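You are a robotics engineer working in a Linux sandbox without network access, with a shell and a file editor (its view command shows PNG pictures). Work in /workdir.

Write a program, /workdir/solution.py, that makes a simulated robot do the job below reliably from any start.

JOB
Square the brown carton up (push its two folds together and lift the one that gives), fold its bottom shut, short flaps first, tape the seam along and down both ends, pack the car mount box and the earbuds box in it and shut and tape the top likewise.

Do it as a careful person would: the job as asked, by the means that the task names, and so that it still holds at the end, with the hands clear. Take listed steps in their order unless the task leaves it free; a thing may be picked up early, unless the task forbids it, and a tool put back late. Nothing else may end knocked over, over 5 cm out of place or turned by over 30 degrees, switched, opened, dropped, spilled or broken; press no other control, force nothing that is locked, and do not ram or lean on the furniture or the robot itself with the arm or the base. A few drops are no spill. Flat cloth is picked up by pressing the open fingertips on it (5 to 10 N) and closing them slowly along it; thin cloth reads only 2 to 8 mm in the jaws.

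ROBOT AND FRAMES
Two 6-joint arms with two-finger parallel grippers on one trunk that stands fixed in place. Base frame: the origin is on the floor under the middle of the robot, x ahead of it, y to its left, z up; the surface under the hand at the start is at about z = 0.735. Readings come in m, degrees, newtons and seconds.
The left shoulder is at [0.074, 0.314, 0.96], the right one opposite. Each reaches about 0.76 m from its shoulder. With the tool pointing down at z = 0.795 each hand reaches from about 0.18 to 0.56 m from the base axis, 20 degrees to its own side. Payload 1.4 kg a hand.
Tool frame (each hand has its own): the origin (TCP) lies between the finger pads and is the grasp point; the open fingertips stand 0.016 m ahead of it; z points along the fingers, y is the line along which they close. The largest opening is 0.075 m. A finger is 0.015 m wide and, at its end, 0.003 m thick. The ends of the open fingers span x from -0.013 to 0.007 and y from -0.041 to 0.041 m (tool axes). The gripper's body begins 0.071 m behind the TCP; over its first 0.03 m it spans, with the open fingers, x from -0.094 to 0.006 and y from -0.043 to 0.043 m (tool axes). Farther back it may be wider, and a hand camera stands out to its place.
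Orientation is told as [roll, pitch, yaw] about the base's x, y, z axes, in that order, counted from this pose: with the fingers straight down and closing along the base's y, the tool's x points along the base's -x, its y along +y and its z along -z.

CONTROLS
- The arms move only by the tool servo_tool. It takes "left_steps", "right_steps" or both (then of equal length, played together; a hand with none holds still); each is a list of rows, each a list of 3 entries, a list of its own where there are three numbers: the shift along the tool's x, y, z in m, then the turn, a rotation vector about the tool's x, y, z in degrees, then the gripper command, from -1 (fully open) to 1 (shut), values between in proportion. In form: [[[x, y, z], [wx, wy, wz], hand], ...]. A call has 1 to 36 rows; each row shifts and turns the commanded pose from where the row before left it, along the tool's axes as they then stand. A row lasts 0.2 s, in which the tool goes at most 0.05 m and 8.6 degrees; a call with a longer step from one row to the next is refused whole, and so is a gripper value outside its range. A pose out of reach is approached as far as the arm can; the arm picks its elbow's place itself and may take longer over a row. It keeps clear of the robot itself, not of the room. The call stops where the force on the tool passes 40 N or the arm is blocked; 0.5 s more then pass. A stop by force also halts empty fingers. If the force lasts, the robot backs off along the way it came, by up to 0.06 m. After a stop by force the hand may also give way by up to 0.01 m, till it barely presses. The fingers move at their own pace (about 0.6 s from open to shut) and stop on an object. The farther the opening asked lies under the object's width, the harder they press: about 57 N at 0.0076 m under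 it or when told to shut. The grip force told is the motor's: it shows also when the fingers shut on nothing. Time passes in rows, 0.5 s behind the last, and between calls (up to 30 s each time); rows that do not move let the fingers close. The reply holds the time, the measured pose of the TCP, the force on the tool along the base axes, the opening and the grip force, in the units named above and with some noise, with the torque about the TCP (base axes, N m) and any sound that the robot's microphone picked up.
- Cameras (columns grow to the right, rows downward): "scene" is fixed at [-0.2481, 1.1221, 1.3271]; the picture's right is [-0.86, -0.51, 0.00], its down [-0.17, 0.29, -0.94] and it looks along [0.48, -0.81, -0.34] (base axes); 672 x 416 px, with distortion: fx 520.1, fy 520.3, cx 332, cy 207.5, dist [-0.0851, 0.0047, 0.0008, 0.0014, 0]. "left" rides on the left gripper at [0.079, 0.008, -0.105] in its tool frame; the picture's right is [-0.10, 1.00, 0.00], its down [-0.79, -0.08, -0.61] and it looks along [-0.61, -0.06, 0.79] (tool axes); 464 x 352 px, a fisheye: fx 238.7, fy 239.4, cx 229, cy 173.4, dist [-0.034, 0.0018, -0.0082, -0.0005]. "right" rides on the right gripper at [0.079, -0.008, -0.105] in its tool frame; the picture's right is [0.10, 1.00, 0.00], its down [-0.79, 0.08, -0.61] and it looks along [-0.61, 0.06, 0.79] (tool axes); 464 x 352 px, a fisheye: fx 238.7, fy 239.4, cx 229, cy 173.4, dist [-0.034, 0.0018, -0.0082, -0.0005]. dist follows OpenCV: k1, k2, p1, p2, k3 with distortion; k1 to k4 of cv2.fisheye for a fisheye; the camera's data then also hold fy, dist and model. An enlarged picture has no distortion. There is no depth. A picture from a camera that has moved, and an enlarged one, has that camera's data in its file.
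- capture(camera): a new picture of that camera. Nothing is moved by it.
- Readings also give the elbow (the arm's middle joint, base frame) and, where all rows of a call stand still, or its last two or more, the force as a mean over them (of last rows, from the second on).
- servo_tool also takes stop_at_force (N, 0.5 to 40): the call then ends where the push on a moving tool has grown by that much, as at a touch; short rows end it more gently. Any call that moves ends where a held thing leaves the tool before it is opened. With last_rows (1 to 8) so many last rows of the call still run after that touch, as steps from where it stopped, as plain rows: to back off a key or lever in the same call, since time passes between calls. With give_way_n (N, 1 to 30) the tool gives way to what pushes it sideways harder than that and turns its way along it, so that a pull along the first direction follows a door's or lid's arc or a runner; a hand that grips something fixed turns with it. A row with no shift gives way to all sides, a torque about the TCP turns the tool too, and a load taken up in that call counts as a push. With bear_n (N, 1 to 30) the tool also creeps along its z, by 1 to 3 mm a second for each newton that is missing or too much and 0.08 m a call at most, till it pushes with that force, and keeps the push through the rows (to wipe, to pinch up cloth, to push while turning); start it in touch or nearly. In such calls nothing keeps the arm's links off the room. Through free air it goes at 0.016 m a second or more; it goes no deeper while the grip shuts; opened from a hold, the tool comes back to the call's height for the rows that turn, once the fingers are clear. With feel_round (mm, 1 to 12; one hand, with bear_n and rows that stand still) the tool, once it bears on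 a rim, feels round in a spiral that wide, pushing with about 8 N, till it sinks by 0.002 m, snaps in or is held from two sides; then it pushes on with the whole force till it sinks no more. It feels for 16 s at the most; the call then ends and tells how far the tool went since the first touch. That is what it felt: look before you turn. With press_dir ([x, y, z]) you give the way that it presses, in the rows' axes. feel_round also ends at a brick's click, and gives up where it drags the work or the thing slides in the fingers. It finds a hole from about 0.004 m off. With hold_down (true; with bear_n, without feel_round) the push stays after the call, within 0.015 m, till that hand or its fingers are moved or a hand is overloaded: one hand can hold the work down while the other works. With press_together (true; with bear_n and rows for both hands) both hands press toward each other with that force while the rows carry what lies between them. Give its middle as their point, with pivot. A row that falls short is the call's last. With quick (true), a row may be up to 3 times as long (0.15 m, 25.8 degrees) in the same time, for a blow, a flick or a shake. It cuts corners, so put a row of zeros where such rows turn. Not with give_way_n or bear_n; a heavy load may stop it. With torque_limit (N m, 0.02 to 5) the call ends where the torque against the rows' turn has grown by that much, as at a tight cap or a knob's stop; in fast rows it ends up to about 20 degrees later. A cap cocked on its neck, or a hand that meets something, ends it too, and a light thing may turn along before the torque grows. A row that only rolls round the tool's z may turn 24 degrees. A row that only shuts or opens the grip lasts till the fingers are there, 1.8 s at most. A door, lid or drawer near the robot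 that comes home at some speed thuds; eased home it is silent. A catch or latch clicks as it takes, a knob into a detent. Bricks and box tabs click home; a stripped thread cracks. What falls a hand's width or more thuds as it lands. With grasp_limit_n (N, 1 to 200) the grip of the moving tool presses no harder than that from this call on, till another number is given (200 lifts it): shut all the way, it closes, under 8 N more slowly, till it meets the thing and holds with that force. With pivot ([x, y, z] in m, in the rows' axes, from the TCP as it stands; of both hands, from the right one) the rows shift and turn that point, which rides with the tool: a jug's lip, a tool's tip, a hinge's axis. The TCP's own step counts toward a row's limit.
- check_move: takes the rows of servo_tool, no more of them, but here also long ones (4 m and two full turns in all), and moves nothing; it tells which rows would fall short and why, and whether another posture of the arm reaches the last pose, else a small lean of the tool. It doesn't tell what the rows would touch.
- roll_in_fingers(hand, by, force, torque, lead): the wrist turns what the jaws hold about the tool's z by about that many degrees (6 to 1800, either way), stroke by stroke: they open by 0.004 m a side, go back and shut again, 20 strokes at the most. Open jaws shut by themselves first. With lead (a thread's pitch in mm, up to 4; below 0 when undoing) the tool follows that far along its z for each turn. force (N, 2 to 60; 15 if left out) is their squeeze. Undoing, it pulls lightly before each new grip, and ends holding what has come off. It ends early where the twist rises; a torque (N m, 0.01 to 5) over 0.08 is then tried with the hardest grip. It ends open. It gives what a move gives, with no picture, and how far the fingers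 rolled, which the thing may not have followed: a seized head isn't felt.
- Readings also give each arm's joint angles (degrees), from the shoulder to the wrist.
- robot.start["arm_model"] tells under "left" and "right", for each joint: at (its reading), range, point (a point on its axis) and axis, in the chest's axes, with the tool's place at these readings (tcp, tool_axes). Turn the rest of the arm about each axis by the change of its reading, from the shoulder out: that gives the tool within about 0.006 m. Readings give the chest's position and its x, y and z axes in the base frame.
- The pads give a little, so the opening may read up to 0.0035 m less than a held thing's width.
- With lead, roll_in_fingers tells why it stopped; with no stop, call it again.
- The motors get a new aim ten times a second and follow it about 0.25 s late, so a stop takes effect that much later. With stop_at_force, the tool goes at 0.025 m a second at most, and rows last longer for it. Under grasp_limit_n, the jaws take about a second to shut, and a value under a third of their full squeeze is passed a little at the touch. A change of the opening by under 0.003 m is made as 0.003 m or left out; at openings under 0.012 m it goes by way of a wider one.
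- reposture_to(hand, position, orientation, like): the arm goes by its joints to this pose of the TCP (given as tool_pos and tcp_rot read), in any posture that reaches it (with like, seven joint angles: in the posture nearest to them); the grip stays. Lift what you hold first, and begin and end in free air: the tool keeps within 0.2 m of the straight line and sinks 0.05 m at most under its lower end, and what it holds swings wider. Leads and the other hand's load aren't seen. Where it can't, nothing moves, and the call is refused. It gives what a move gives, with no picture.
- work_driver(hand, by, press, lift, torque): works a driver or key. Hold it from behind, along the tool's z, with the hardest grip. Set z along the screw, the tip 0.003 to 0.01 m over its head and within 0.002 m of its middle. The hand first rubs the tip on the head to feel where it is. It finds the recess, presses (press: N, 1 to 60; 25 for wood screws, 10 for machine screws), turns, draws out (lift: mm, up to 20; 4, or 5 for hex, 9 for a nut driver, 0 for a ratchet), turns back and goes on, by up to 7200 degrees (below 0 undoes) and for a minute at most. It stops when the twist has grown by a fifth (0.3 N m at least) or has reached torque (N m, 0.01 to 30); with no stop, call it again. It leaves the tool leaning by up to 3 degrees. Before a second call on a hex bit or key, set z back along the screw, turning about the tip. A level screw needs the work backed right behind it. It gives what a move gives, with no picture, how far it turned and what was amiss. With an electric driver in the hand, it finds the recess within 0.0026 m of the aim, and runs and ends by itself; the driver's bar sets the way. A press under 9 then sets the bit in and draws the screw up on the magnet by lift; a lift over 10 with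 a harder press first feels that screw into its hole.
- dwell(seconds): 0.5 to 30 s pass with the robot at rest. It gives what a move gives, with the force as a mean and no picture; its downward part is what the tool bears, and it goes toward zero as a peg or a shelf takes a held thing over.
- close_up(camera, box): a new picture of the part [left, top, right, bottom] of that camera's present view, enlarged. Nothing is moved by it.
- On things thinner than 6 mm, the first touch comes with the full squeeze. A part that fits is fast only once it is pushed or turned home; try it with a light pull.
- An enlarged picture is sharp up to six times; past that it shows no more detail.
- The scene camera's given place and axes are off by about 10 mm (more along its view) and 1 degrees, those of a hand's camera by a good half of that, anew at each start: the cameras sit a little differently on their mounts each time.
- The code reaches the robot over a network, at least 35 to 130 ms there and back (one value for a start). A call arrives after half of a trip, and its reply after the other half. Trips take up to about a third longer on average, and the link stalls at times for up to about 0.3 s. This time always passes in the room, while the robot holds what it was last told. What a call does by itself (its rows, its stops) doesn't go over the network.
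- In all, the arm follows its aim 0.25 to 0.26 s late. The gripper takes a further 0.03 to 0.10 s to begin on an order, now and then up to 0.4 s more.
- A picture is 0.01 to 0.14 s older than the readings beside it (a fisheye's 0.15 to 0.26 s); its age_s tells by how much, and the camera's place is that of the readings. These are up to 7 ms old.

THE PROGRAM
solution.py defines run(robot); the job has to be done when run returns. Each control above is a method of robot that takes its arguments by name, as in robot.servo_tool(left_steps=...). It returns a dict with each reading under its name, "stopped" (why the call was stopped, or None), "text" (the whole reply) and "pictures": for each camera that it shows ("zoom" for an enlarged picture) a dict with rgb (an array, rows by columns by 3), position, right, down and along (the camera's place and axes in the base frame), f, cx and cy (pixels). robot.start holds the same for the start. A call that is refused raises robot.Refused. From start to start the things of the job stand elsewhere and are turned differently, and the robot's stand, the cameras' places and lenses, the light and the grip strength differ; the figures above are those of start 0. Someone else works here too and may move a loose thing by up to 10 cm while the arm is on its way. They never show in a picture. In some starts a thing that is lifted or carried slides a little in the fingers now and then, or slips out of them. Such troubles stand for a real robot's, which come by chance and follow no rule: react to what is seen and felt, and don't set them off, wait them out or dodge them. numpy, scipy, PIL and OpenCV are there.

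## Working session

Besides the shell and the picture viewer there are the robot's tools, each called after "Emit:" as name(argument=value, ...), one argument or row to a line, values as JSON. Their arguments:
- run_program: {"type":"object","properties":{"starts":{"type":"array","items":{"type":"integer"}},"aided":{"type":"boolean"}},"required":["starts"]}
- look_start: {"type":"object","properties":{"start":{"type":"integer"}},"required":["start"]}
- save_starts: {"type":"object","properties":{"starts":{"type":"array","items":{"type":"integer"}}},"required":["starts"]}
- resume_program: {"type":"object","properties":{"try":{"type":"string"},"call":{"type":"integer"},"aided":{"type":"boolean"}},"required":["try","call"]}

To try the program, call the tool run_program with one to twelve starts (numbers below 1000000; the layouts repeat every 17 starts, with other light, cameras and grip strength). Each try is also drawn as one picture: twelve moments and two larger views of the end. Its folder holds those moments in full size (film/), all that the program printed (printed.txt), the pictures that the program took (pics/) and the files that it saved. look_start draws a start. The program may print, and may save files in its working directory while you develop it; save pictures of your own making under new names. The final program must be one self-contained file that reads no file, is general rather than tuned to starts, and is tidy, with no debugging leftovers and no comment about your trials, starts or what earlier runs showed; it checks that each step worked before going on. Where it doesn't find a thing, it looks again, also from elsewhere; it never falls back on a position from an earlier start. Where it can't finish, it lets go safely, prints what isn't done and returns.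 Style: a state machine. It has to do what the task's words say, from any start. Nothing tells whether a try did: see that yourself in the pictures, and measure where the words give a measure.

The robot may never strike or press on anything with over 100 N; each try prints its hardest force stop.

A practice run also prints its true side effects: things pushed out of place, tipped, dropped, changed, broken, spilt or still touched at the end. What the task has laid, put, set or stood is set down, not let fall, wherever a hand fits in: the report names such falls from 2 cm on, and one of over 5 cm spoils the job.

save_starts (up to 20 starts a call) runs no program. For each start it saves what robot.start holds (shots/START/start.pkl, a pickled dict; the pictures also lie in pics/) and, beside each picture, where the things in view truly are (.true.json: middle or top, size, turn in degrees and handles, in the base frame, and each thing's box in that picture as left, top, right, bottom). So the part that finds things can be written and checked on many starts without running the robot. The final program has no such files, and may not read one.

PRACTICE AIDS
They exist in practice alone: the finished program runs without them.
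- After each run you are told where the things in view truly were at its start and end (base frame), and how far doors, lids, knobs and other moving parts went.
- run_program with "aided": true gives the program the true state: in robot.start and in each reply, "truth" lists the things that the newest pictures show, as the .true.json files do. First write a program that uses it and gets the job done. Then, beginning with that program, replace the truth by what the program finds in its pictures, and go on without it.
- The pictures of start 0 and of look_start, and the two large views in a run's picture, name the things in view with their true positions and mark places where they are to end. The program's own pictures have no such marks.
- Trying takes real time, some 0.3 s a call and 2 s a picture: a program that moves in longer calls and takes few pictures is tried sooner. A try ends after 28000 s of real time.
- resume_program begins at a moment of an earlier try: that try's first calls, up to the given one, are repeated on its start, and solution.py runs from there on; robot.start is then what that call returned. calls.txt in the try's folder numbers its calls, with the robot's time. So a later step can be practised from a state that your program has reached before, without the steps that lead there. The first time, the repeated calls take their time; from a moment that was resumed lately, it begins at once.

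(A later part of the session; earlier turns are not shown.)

```bash
cd /workdir; cat p/20_see.py p/30_eyes.py p/dev.py
```

```text
# ---------------------------------------------------------------- models of things

BOARD_TOP = .741
LENGTH, WIDTH, HEIGHT, FLAP, CARD = .22, .15, .101, .076, .0036
BOXES = {'car mount box': ('purple', vec(.105, .055, .048)),
         'earbuds box': ('yellow', vec(.075, .054, .032))}

# A thing is a list of blocks; `axes` holds a block's axes as columns, `half` its half sizes.
Block = namedtuple('Block', 'centre axes half colour')

# Shares of red and of blue in each colour, in light in which the board is grey.
COLOURS = {'card': (.42, .242), 'purple': (.374, .346), 'yellow': (.465, .18), 'red': (.59, .19),
           'tape': (.515, .165), 'board': (1 / 3, 1 / 3), 'table': (1 / 3, 1 / 3)}


def board_blocks(x, y, yaw):
    return [Block(vec(x, y, BOARD_TOP - .003), turn(UP * yaw), vec(.23, .49, .003), 'board')]


def carton_blocks(centre, axes, shear=90.0, near=(0, 0, 0, 0), far=(0, 0, 0, 0)):
    """Walls and flaps. The axes run along the long walls, from the far opening to the near one,
    and across; near and far are the flaps' folds at the two openings, a long flap first."""
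    along, mouth, across = axes.T
    side = WIDTH * (along * cos(shear) + across * sin(shear))
    corners = [centre + along * LENGTH * a + side * b for a, b in ((-.5, -.5), (.5, -.5), (.5, .5), (-.5, .5))]
    blocks = []
    for k in range(4):
        a, b = corners[k], corners[(k + 1) % 4]
        run, half = unit(b - a), norm(b - a) / 2
        out = cross(mouth, run)
        middle, hinge = (a + b + out * CARD) / 2, HEIGHT / 2 - .004 * (k % 2)
        blocks.append(Block(middle, np.stack([run, mouth, out], 1), vec(half, hinge, CARD / 2), 'card'))
        for end, fold in ((mouth, near[k]), (-mouth, far[k])):
            way = end * cos(fold) - out * sin(fold)
            blocks.append(Block(middle + end * hinge + way * FLAP / 2, np.stack([run, way, cross(run, way)], 1),
                                vec(half - .003, FLAP / 2, CARD / 2), 'card'))
    return blocks


def flat_blocks(x, y, yaw):
    return carton_blocks(vec(x, y, BOARD_TOP + .0062), turn(UP * yaw), 2.0)


def box_blocks(name, x, y, yaw, foot=BOARD_TOP):
    colour, size = BOXES[name]
    return [Block(vec(x, y, foot + size[2] / 2), turn(UP * yaw), size / 2, colour)]


def disc_blocks(centre, axes, radius, half, colour):
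    size = vec(radius * .99, radius * .265, half)
    return [Block(centre, axes @ turn(UP * angle), size, colour) for angle in range(0, 180, 30)]


def gun_blocks(handle, axes):
    """The axes run from the handle to the nose, toward the roll, and up when the gun lies."""
    roll = handle + axes @ vec(.1205, .024, 0)
    return ([Block(handle, axes, vec(.0635, .0125, .015), 'red')]
            + disc_blocks(roll, axes, .0525, .024, 'tape') + disc_blocks(roll, axes, .037, .0255, 'red'))


def stacked(blocks):
    return [np.array(part) for part in list(zip(*blocks))[:3]]


def first_hit(blocks, eye, rays):
    """For each ray the block that it meets first (-1: none), that block's face and the distance."""
    centres, axes, halves = stacked(blocks)
    start = np.einsum('bi,bij->bj', eye - centres, axes)
    ways = np.einsum('ni,bij->nbj', rays, axes) + 1e-12
    one, two = (-halves - start) / ways, (halves - start) / ways
    entries = np.minimum(one, two)
    entry = entries.max(2)
    entry[(entry > np.maximum(one, two).min(2)) | (entry < 0)] = np.inf
    rows, block = np.arange(len(rays)), entry.argmin(1)
    face, depth = entries[rows, block].argmax(1), entry[rows, block]
    return np.where(np.isfinite(depth), block, -1), axes[block, :, face], depth


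def edge_points(blocks, spacing):
    """Points on the blocks' edges: the block, the place in its half sizes and the edge's axis."""
    owners, places, runs = [], [], []
    for index, block in enumerate(blocks):
        for axis in range(3):
            count = int(2 * block.half[axis] / (spacing * (2 if block.colour == 'board' else 1)))
            for signs in itertools.product((-1, 1), repeat=2) if count > 1 else ():
                place = np.tile(np.insert(vec(*signs), axis, 0), (count, 1))
                place[:, axis] = (np.arange(count) + .5) / count * 2 - 1
                places.append(place)
                owners += [index] * count
                runs += [axis] * count
    return np.array(owners), np.concatenate(places), np.array(runs)


def placed(blocks, owners, places):
    centres, axes, halves = stacked(blocks)
    return centres[owners] + np.einsum('nij,nj->ni', axes[owners], places * halves[owners])


# ---------------------------------------------------------------- pictures

class View:
    """A fisheye picture and its camera: `eye`, `axes` (right, down, along) and the lens's `zoom`."""

    def __init__(self, picture):
        self.lens = picture
        self.eye, self.zoom = np.array(picture['position']), 1.0
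        self.axes = frame(picture['along'], x=np.array(picture['right']))
        self.rgb = cv2.GaussianBlur(picture['rgb'].astype(np.float32), (0, 0), .7) + 4
        self.uncover()
        self.balance(np.ones(3))

    def uncover(self):
        rows, columns = np.indices(self.rgb.shape[:2])
        self.hidden = np.uint8(np.hypot(columns - self.lens['cx'], rows - self.lens['cy']) > self.lens['f'])

    def balance(self, grey):
        rgb = self.rgb / (grey / grey.mean()).astype(np.float32)
        total = rgb.sum(2)
        self.features = np.dstack([rgb[..., 0] / total, rgb[..., 2] / total, np.log(total)])

    def project(self, points, pose=None):
        eye, axes, zoom = pose or (self.eye, self.axes, self.zoom)
        x, y, z = ((np.atleast_2d(points) - eye) @ axes).T
        radius = np.hypot(x, y) + 1e-12
        angle = np.minimum(np.arctan2(radius, z), 1.3)
        scale = zoom * angle * np.polyval([*self.lens['dist'][::-1], 1], angle ** 2) / radius
        return np.stack([self.lens['cx'] + self.lens['f'] * x * scale,
                         self.lens['cy'] + self.lens['fy'] * y * scale], 1)

    def hide(self, points, margin=4):
        """Marks the outline of a part of the robot as not to be trusted."""
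        points = points[(points - self.eye) @ self.axes[:, 2] > .01]
        if len(points) > 2:
            hull = cv2.convexHull(self.project(points).round().astype(np.int32))
            cv2.fillConvexPoly(self.hidden, hull, 1)
            cv2.polylines(self.hidden, [hull], True, 1, 2 * margin)

    def sample(self, pixels):
        """The features at these pixels, and whether they can be trusted."""
        x, y = np.float32(pixels[..., 0]), np.float32(pixels[..., 1])
        hidden = cv2.remap(self.hidden, x, y, cv2.INTER_NEAREST, borderValue=1)
        return cv2.remap(self.features, x, y, cv2.INTER_LINEAR, borderMode=cv2.BORDER_REPLICATE), hidden == 0

    def look_at(self, points):
        """As sample, for an array of rows of points in space."""
        flat = points.reshape(-1, 3)
        pixels = np.where(((flat - self.eye) @ self.axes[:, 2])[:, None] > 0, self.project(flat), -9)
        return self.sample(pixels.reshape(*points.shape[:2], 2))

    def edges(self, blocks, reach, spacing=.008, inner=True):
        """Looks up to `reach` pixels across each visible edge of the blocks for it in the picture."""
        owners, places, runs = edge_points(blocks, spacing)
        points = placed(blocks, owners, places)
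        rays = points - self.eye
        depth = np.linalg.norm(rays, axis=1)
        aside = np.cross(rays, stacked(blocks)[1][owners, :, runs])
        aside *= (.8 * depth / self.lens['f'] / (np.linalg.norm(aside, axis=1) + 1e-9))[:, None]
        a, face_a, depth_a = first_hit(blocks, self.eye, rays - aside)
        b, face_b, depth_b = first_hit(blocks, self.eye, rays + aside)
        names = np.array([block.colour for block in blocks] + ['table'])
        tints = np.array([COLOURS[name] for name in names])
        change = tints[b] - tints[a]
        contrast = np.linalg.norm(change, axis=1)
        rim = (names[a] == 'board') * 1.0 * (b < 0) - (names[b] == 'board') * 1.0 * (a < 0)
        crease = inner & (names[a] == 'card') & (names[b] == 'card') & (abs((face_a * face_b).sum(1)) < .8)
        own = ((a == owners) & (abs(depth_a - 1) < .03)) | ((b == owners) & (abs(depth_b - 1) < .03))
        front = np.minimum(depth_a, depth_b) > .97
        keep = own & front & ((contrast > .03) | (rim != 0) | crease) & (rays @ self.axes[:, 2] > .25 * depth)
        if not keep.any():
            return None
        weights = np.c_[change / (contrast[:, None] ** 2 + 1e-9), rim / .4 + crease / .5][keep]
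        points, runs = points[keep], stacked(blocks)[1][owners, :, runs][keep]
        pixels = self.project(points)
        normals = (self.project(points + runs * 1e-3) - pixels) @ [[0, 1], [-1, 0]]
        normals *= np.sign(((self.project(points + aside[keep]) - pixels) * normals).sum(1))[:, None]
        normals /= np.linalg.norm(normals, axis=1)[:, None] + 1e-12
        steps = np.arange(-reach - 2, reach + 3)
        features, trusted = self.sample(pixels[:, None] + normals[:, None] * steps[:, None])
        profile = np.einsum('nsk,nk->ns', features, weights)
        rise = profile[:, 3:] + profile[:, 2:-1] - profile[:, 1:-2] - profile[:, :-3]
        rise = np.where(crease[keep, None], abs(rise), rise) / 1.4
        rise *= trusted[:, 3:] & trusted[:, :-3]
        middle = steps[1:-2] + .5
        best = (np.minimum(rise, 1 + rise / 20) * (1 - .4 * (middle / (reach + 1)) ** 2))[:, 1:-1].argmax(1) + 1
        rows = np.arange(len(best))
        low, top, high = rise[rows, best - 1], rise[rows, best], rise[rows, best + 1]
        shift = middle[best] + np.clip((high - low) / (2 * np.maximum(2 * top - low - high, 1e-6)), -1, 1)
        seen = trusted[:, reach + 2]
        return Edges(owners[keep][seen], places[keep][seen], normals[seen],
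                     (pixels + normals * shift[:, None])[seen], np.clip(top * 2.5 - .4, 0, 1)[seen], shift[seen])


Edges = namedtuple('Edges', 'owners places normals found strength shift')


def linear(function, x, units):
    """A function's value at x, and its slopes per unit of each number."""
    value = function(x)
    return value, np.array([function(x + step) - value for step in np.diag(units / 100)]).T * 100


def fit(views, build, poses, guess, spread, reaches, start=None, extra=lambda x: [], **options):
    """The numbers x for which the blocks build(x), seen from poses(x), lie best on the views' edges.
    `spread` tells how far off each number of the guess may be; extra(x) are other misses, in their
    own spreads. Also gives the last edges found."""
    guess, spread = np.array(guess, float), np.array(spread, float)
    x = np.array(guess if start is None else start)
    for reach in reaches:
        blocks, found = build(x), []
        for view, pose in zip(views, poses(x)):
            view.eye, view.axes, view.zoom = pose
            found.append(view.edges(blocks, reach, **options))

        def misses(x):
            blocks = build(x)
            return np.concatenate([[]] + [
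                ((view.project(placed(blocks, e.owners, e.places), pose) - e.found) * e.normals).sum(1)
                for view, pose, e in zip(views, poses(x), found) if e])

        def doubts(x):
            return np.r_[(x - guess) / spread, extra(x)]

        strength = np.concatenate([[]] + [e.strength for e in found if e])
        (miss, slopes), (doubt, leanings) = linear(misses, x, spread), linear(doubts, x, spread)
        step = np.zeros(len(x))
        for scale in np.geomspace(max(reach / 1.5, .8), max(reach / 8, .6), 6):
            weight = strength / (1 + ((miss + slopes @ step) / scale) ** 2) ** 2 / max(reach, 3) ** 2
            step = -np.linalg.solve(slopes.T * weight @ slopes + leanings.T @ leanings,
                                    slopes.T * weight @ miss + leanings.T @ doubt)
        x += step * spread
    return x, found


def likeness(features, colours):
    return np.exp(-((features[..., :2] - colours) ** 2).sum(-1) / .04 ** 2)


def moved(points, places):
    """The points for each of the places (x, y, yaw) of the thing that they belong to."""
    x, y, z = points.T
    c, s = cos(places[:, 2:]), sin(places[:, 2:])
    return np.stack([places[:, :1] + c * x - s * y, places[:, 1:2] + s * x + c * y, z + 0 * c], -1)


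def grid(middle, spans, steps):
    axes = [m + np.arange(-span, span + step / 2, step) for m, span, step in zip(middle, spans, steps)]
    return np.stack(np.meshgrid(*axes), -1).reshape(-1, len(axes))


def coloured(views, blocks, places):
    """How well the pictures show the blocks' colours with the thing at each of these places."""
    owners, spots, _ = edge_points(blocks, max(block.half.max() for block in blocks) / 3)
    chosen = np.linspace(0, len(owners) - 1, 70).astype(int)
    owners, points = owners[chosen], placed(blocks, owners[chosen], spots[chosen] * .85)
    colours = np.array([COLOURS[blocks[k].colour] for k in owners])
    scores = []
    for some in np.array_split(places, len(places) // 5000 + 1):
        seen = [view.look_at(moved(points, some)) for view in views]
        scores.append(sum(((likeness(features, colours) - .55) * trusted).mean(1) for features, trusted in seen))
    return np.concatenate(scores) / len(views) / .45


def support(found):
    """The share of the edges in view that the pictures show where they should be."""
    shown = np.concatenate([[]] + [(e.strength > .3) & (abs(e.shift) < 2.5) for e in found if e])
    return shown.sum() / (len(shown) + 8)


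# ---------------------------------------------------------------- the hand cameras

FINGER = vec((-.008, 0, .016), (.006, 0, .016), (-.008, .003, .016), (.006, .003, .016), (-.014, 0, .011),
             (-.088, 0, -.057), (.006, 0, -.07), (.006, .031, -.058), (-.088, .029, -.057), (-.04, .017, -.012))
TIP_MARKS = vec((.0037, -.0398, .015), (.0037, .0398, .015))   # the open tips as the camera sees them
PALM = vec(*itertools.product((-.096, -.05, .008), (-.07, 0, .07), (-.058, -.1)))
BALL = vec(*(unit(v) for v in itertools.product((-1, 0, 1), repeat=3) if any(v)))


class Eyes:
    """Takes pictures with the hand cameras and learns from them how the arms truly stand."""

    def __init__(self, body):
        self.body = body
        self.told, self.mount, self.grey = {}, {}, {}
        for arm in body.arms:
            view, (p, R) = View(body.robot.start['pictures'][arm.name]), arm.read_pose
            self.told[arm] = self.mount[arm] = R.T @ (view.eye - p), R.T @ view.axes, 1.0
            self.grey[arm] = np.ones(3)

    def take(self, arm):
        view = View(self.body.note(self.body.robot.capture(camera=arm.name))['pictures'][arm.name])
        place, axes, _ = self.told[arm]
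        tool = view.axes @ axes.T
        view.arm, view.joints = arm, {other: other.read_joints for other in self.body.arms}
        view.joints[arm] = arm.told_joints(view.eye - tool @ place, tool)
        view.openings = {other: other.opening for other in self.body.arms}
        return self.place(view)

    def place(self, view):
        """Gives a view the camera's true pose and colours, and hides the robot in it."""
        view.eye, view.axes, view.zoom = self.camera(
            view, view.arm.offset, view.arm.shift, self.mount[view.arm])
        view.balance(self.grey[view.arm])
        view.uncover()
        view.hidden[262:] = 1
        for arm, q in view.joints.items():
            p, R, joints, _ = arm.chain(q + arm.offset)
            for side in (-1, 1):
                view.hide(p + ((FINGER + Y * view.openings[arm] / 2) * vec(1, side, 1)) @ R.T)
            view.hide(p + PALM @ R.T)
            if arm is not view.arm:
                view.hide(p + np.r_[BALL * .03 + vec(.087, 0, -.116), BALL * .04 + vec(-.044, 0, -.12)] @ R.T)
                for a, b in zip(joints, [*joints[1:], p + R @ vec(-.044, 0, -.1)]):
                    view.hide(np.r_[a + BALL * .055, b + BALL * .055])
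        return view

    @staticmethod
    def camera(view, offset, shift, mount):
        p, R = view.arm.fk(view.joints[view.arm] + offset)
        return p - view.arm.shift + shift + R @ mount[0], R @ mount[1], mount[2]

    def learn_grey(self, views):
        """The colour that the board has in each camera."""
        points = grid((.45, -.2, BOARD_TOP), (.13, .36, 0), (.02, .02, 1))[None]
        for arm in self.body.arms:
            self.grey[arm] = np.ones(3)
            seen = [self.place(view).look_at(points) for view in views if view.arm is arm]
            red, blue = np.concatenate([features[trusted][:, :2] for features, trusted in seen]).T
            plain = red - blue < np.percentile(red - blue, 20) + .04
            red, blue = np.median(red[plain]), np.median(blue[plain])
            self.grey[arm] = vec(red, 1 - red - blue, blue)

    def find_tips(self, views):
        """The pixels of the two open fingertips, which stay dark while the rest changes."""
        light, tips = np.median([view.rgb.sum(2) for view in views], 0), []
        for x, y in views[0].project(TIP_MARKS, self.told[views[0].arm]).round().astype(int):
            patch = cv2.resize(light[y - 32:y + 32, x - 32:x + 32], None, fx=4, fy=4)
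            parts = ndimage.label(patch < (np.percentile(patch, 3) + np.median(patch)) / 2)[0]
            rows, columns = np.nonzero(parts == np.bincount(parts[-1], parts[-1] > 0).argmax())
            top = rows < rows.min() + 24
            tips.append(vec(columns[top].mean(), rows[top].mean()) / 4 - .375 + (x - 32, y - 32))
        return np.array(tips)

    def calibrate(self, views):
        """Fits the arms' errors and the places of carton and board to views of those two.
        Gives the two places and the share of their edges that the poorest views show."""
        own = {arm: [view for view in views if view.arm is arm] for arm in self.body.arms}
        tips = {arm: self.find_tips(own[arm]) for arm in own}
        self.learn_grey(views)
        views = [self.place(view) for view in views]
        places = grid((.44, -.15, -50), (.2, .26, 85), (.02, .02, 10))
        flat = places[coloured(views, flat_blocks(0, 0, 0), places).argmax()]

        def errors(x):
            return {arm: (e[:6], e[6:9], (eye + axes @ e[9:12], axes @ turn(e[12:15]), .992 + e[15]))
                    for (arm, (eye, axes, _)), e in zip(self.told.items(), x[:32].reshape(2, 16))}

        def tip_misses(x):
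            return np.ravel([own[arm][0].project(TIP_MARKS, mount) - tips[arm]
                             for arm, (_, _, mount) in errors(x).items()]) / .6

        def poses(x):
            known = errors(x)
            return [self.camera(view, *known[view.arm]) for view in views]

        def build(x):
            return flat_blocks(*x[32:35]) + (board_blocks(*x[35:]) if len(x) > 35 else [])

        def adopt(x):
            for arm, (offset, shift, mount) in errors(x).items():
                arm.calibrate(offset, shift)
                self.mount[arm] = mount
            for view in views:
                self.place(view)

        spread = np.r_[[.5, .5, .5, 3, 3, 3, .012, .012, .012, .004, .004, .008, .6, .6, .6, .007] * 2,
                       .1, .1, 20]
        guess = np.r_[np.zeros(32), flat]
        x = fit(views, build, poses, guess, spread, (34, 26, 20, 14, 10, 6, 4),
                extra=tip_misses, inner=False)[0]
        adopt(x)
        board = self.find_board(views)
        x, found = fit(views, build, poses, np.r_[guess, board], np.r_[spread, .1, .1, 20], (10, 7, 5, 3, 3),
                       start=np.r_[x, board], extra=tip_misses, inner=False)
        adopt(x)
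        quality = np.percentile([support([e]) for e in found], 20)
        return self.oriented(views, x[32:35]), x[35:], quality

    @staticmethod
    def find_board(views):
        """The board is darker than the table all round its rim."""
        along = np.linspace(-.9, .9, 12)
        rim = np.concatenate([np.roll(np.c_[along, 0 * along + side], k, 1) for side in (-1, 1) for k in (0, 1)])
        places, score = grid((.46, -.2, 0), (.15, .22, 2), (.008, .008, 2)), 0
        for view in views:
            (inner, seen), (outer, seen_too) = (
                view.look_at(moved(np.c_[rim * (vec(.23, .49) + out), 0 * rim[:, 0] + BOARD_TOP], places))
                for out in (-.009, .009))
            plain = likeness(inner, COLOURS['board']) * likeness(outer, COLOURS['table']) * seen * seen_too
            score += (np.clip(outer[..., 2] - inner[..., 2], -.1, .25) * plain).sum(1)
        return places[score.argmax()]

    @staticmethod
    def oriented(views, flat):
        """The flat carton's place with the yaw that puts its short upper wall where the slots say."""
        lines = grid((-.035, 0, BOARD_TOP + .011), (.012, .115, 0), (.002, .01, 1))
        lines = lines[abs(lines[:, 1]) > .06]
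        places, dark = np.array([flat, flat + vec(0, 0, 180)]), 0
        for view in views:
            features, trusted = view.look_at(moved(lines, places))
            light, seen = features[..., 2].reshape(2, -1, 13), trusted.reshape(2, -1, 13).all(2)
            dark += ((np.median(light, 2) - light.min(2)) * seen).sum(1)
        x, y, yaw = places[dark.argmax()]
        return vec(x, y, wrap(yaw + 90) - 90)

    @staticmethod
    def locate(views, build, guess, spread, spans):
        """Finds the thing build(x, y, yaw, ...) up to `spans` from the guess.
        Gives its numbers and the share of its edges that the views show."""
        guess, poses = np.array(guess, float), [(view.eye, view.axes, view.zoom) for view in views]
        places = grid(guess[:3], spans, (.01, .01, 10))
        score = coloured(views, build(0, 0, 0, *guess[3:]), places)
        results = []
        for _ in range(3):
            best = places[score.argmax()]
            x, found = fit(views, lambda x: build(*x), lambda x: poses, np.r_[best, guess[3:]],
                           [.02, .02, 12, *spread], (12, 8, 5, 4))
            shown = coloured(views, build(0, 0, 0, *x[3:]), x[None, :3])[0]
            results.append((support(found) * (shown > 0), x))
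            if results[-1][0] > .7:
                break
            score[(abs(places - best) < (.025, .025, 25)).all(1)] = -9
        quality, x = max(results, key=lambda result: result[0])
        return x, quality




# ---------------------------------------------------------------- DEV ONLY
import pickle, base64, time as _time
np.set_printoptions(precision=3, suppress=True, linewidth=220)
TRUTH = {}
def to_rpy(R): return Rotation.from_matrix(R @ TOOL_DOWN).as_euler('xyz', degrees=True)
_note = Body.note
def _dev_note(self, reply):
    _note(self, reply); self.last = reply
    if 'truth' in reply:
        self.fresh = {t['name'].replace('brown carton ', ''): t for t in reply['truth'] or []}; TRUTH.update(self.fresh)
    if reply.get('heard'): print('HEARD', self.time, reply['heard'])
    if reply.get('stopped'): print('STOPPED', self.time, reply['stopped'])
    odd = [l for l in reply['text'].split('\n') if not l.startswith(('left_', 'right_', 'time_s', 'chest', 'heard', 'left joints allow', 'right joints allow', 'truth', 'stops so far', 'stopped'))]
    if odd and 'pictures' not in reply or odd and not reply['pictures']: print('TEXT', self.time, odd)
    return reply
Body.note = _dev_note
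_joints = Arm.joints
_warned = set()
def _dev_joints(self, goal):
    q, m = self.ik(goal.p - goal.R @ goal.at, goal.R)
    key = (self.name, *np.round(goal.p / .04))
    if m < 2 and key not in _warned: _warned.add(key); print('!! reach', self.name, goal.p, to_rpy(goal.R).round(), q.round(), round(m, 1))
    return q
Arm.joints = _dev_joints
_play = Body.play
def _dev_play(self, plans, **o):
    ok = _play(self, plans, **o)
    if type(self.robot).__name__ != 'Mock':
        open('state.txt', 'a').write(repr((self.time, {a.name: base64.b64encode(pickle.dumps(a.__dict__)).decode() for a in self.arms})) + '\n')
    return ok
Body.play = _dev_play
def restore(body):
    body.note(body.robot.start)
    for t, d in globals().get('STATES', []):
        if t <= body.time + .01:
            for a in body.arms: a.__dict__.update(pickle.loads(base64.b64decode(d[a.name])))
    for L in globals().get('RESUME', []):
        if all(np.allclose(L[a.name]['tool_pos'], a.read_pose[0], atol=.002) for a in body.arms):
            for a in body.arms: a.command = (np.array(L[a.name]['cmd']), rpy(*L[a.name]['rot'])); a.grip = L[a.name]['g']
    body.note(body.robot.start)
def cap(b, c='scene'): return b.note(b.robot.capture(camera=c))['pictures'][c]
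def pin_project(cam, P):
    P = np.atleast_2d(P) - cam['position']
    x, y, z = P @ cam['right'], P @ cam['down'], P @ cam['along']
    d = cam.get('dist'); fy = cam.get('fy', cam['f'])
    if d is None: a, b = x/z, y/z
    elif cam['model'] == 'fisheye':
        r = np.hypot(x, y) + 1e-12; t = np.arctan2(r, z); t2 = t*t
        k = t*(1+t2*(d[0]+t2*(d[1]+t2*(d[2]+t2*d[3]))))/r; a, b = x*k, y*k
    else:
        x, y = x/z, y/z; r2 = x*x+y*y; k = 1+r2*(d[0]+r2*(d[1]+r2*d[4]))
        a = x*k+2*d[2]*x*y+d[3]*(r2+2*x*x); b = y*k+d[2]*(r2+2*y*y)+2*d[3]*x*y
    return np.stack([cam['cx']+cam['f']*a, cam['cy']+fy*b], -1)
def zoom_at(b, cam, P, half=60):
    c = cap(b, cam); u, v = pin_project(c, P)[0]; H, W = c['rgb'].shape[:2]
    u = np.clip(u, half, W-half); v = np.clip(v, half, H-half)
    return b.note(b.robot.close_up(camera=cam, box=[int(x) for x in (u-half, v-half, u+half, v+half)]))
def true_carton(b):
    """centre, axes (x left->right, y toward top, z front->back), wall angle, flaps"""
    if type(b.robot).__name__ == 'Mock':
        p, R = b.robot.body('carton'); a = b.robot.d.joint('right wall').qpos[0]
        return p + R @ vec(0.075*np.cos(a), 0, 0.075*np.sin(a)), R, np.degrees(a), {}
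    if 'brown carton' not in b.fresh or sum('wall' in k or 'flap' in k for k in b.fresh) < 3: cap(b)
    T = b.fresh
    if 'brown carton' not in T: return None
    a = next((T[k]['now'] if k != 'back wall' else 180-T[k]['now'] for k in ('right wall','left wall','back wall') if k in T), 90)
    d = 0.0765*vec(cos(a), 0, sin(a))
    mid = {'front': -d, 'back': d, 'left': vec(-.112,0,0), 'right': vec(.112,0,0)}
    M, P = [mid['front']], [T['brown carton']['centre']]
    for w, c in mid.items():
        if w+' wall' in T: M.append(c); P.append(T[w+' wall']['centre'])
        for e, sg in (('top', 1), ('bottom', -1)):
            if f'{w} {e} flap' in T: M.append(c + vec(0, sg*(.051 if w in ('front','back') else .047), 0)); P.append(T[f'{w} {e} flap']['pivot'])
    M, P = np.array(M), np.array(P)
    R = Rotation.align_vectors(P-P.mean(0), M-M.mean(0))[0].as_matrix()
    ab = lambda n: ''.join(w[0] for w in n.split()[:2]) if not n.startswith('back') else 'k'+n.split()[1][0]
    return P.mean(0) - R @ M.mean(0), R, a, {ab(n): round(t['now']) for n, t in sorted(T.items()) if 'flap' in n and abs(t['now']) > .9}
def st(b, tag=''):
    c, R, a, f = true_carton(b)
    print(tag, 't=%.0f' % b.time, 'c', c, 'x', R[:,0].round(2), 'top', R[:,1].round(2), 'wall %.0f' % a, f)
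    return c, R, a
def show(b, tag, *arms):
    for a in arms or b.arms:
        p, R = a.pose(); p1, R1 = a.fk(a.q)
        print(tag, 't=%.1f' % b.time, a.name[0], 'tip', p, 'rpy', to_rpy(R).round(), 'err', ((p - p1 - R1 @ TIP)*1000).round(), 'F', a.force, 'o', a.opening, 'q', a.read_joints.round())
```

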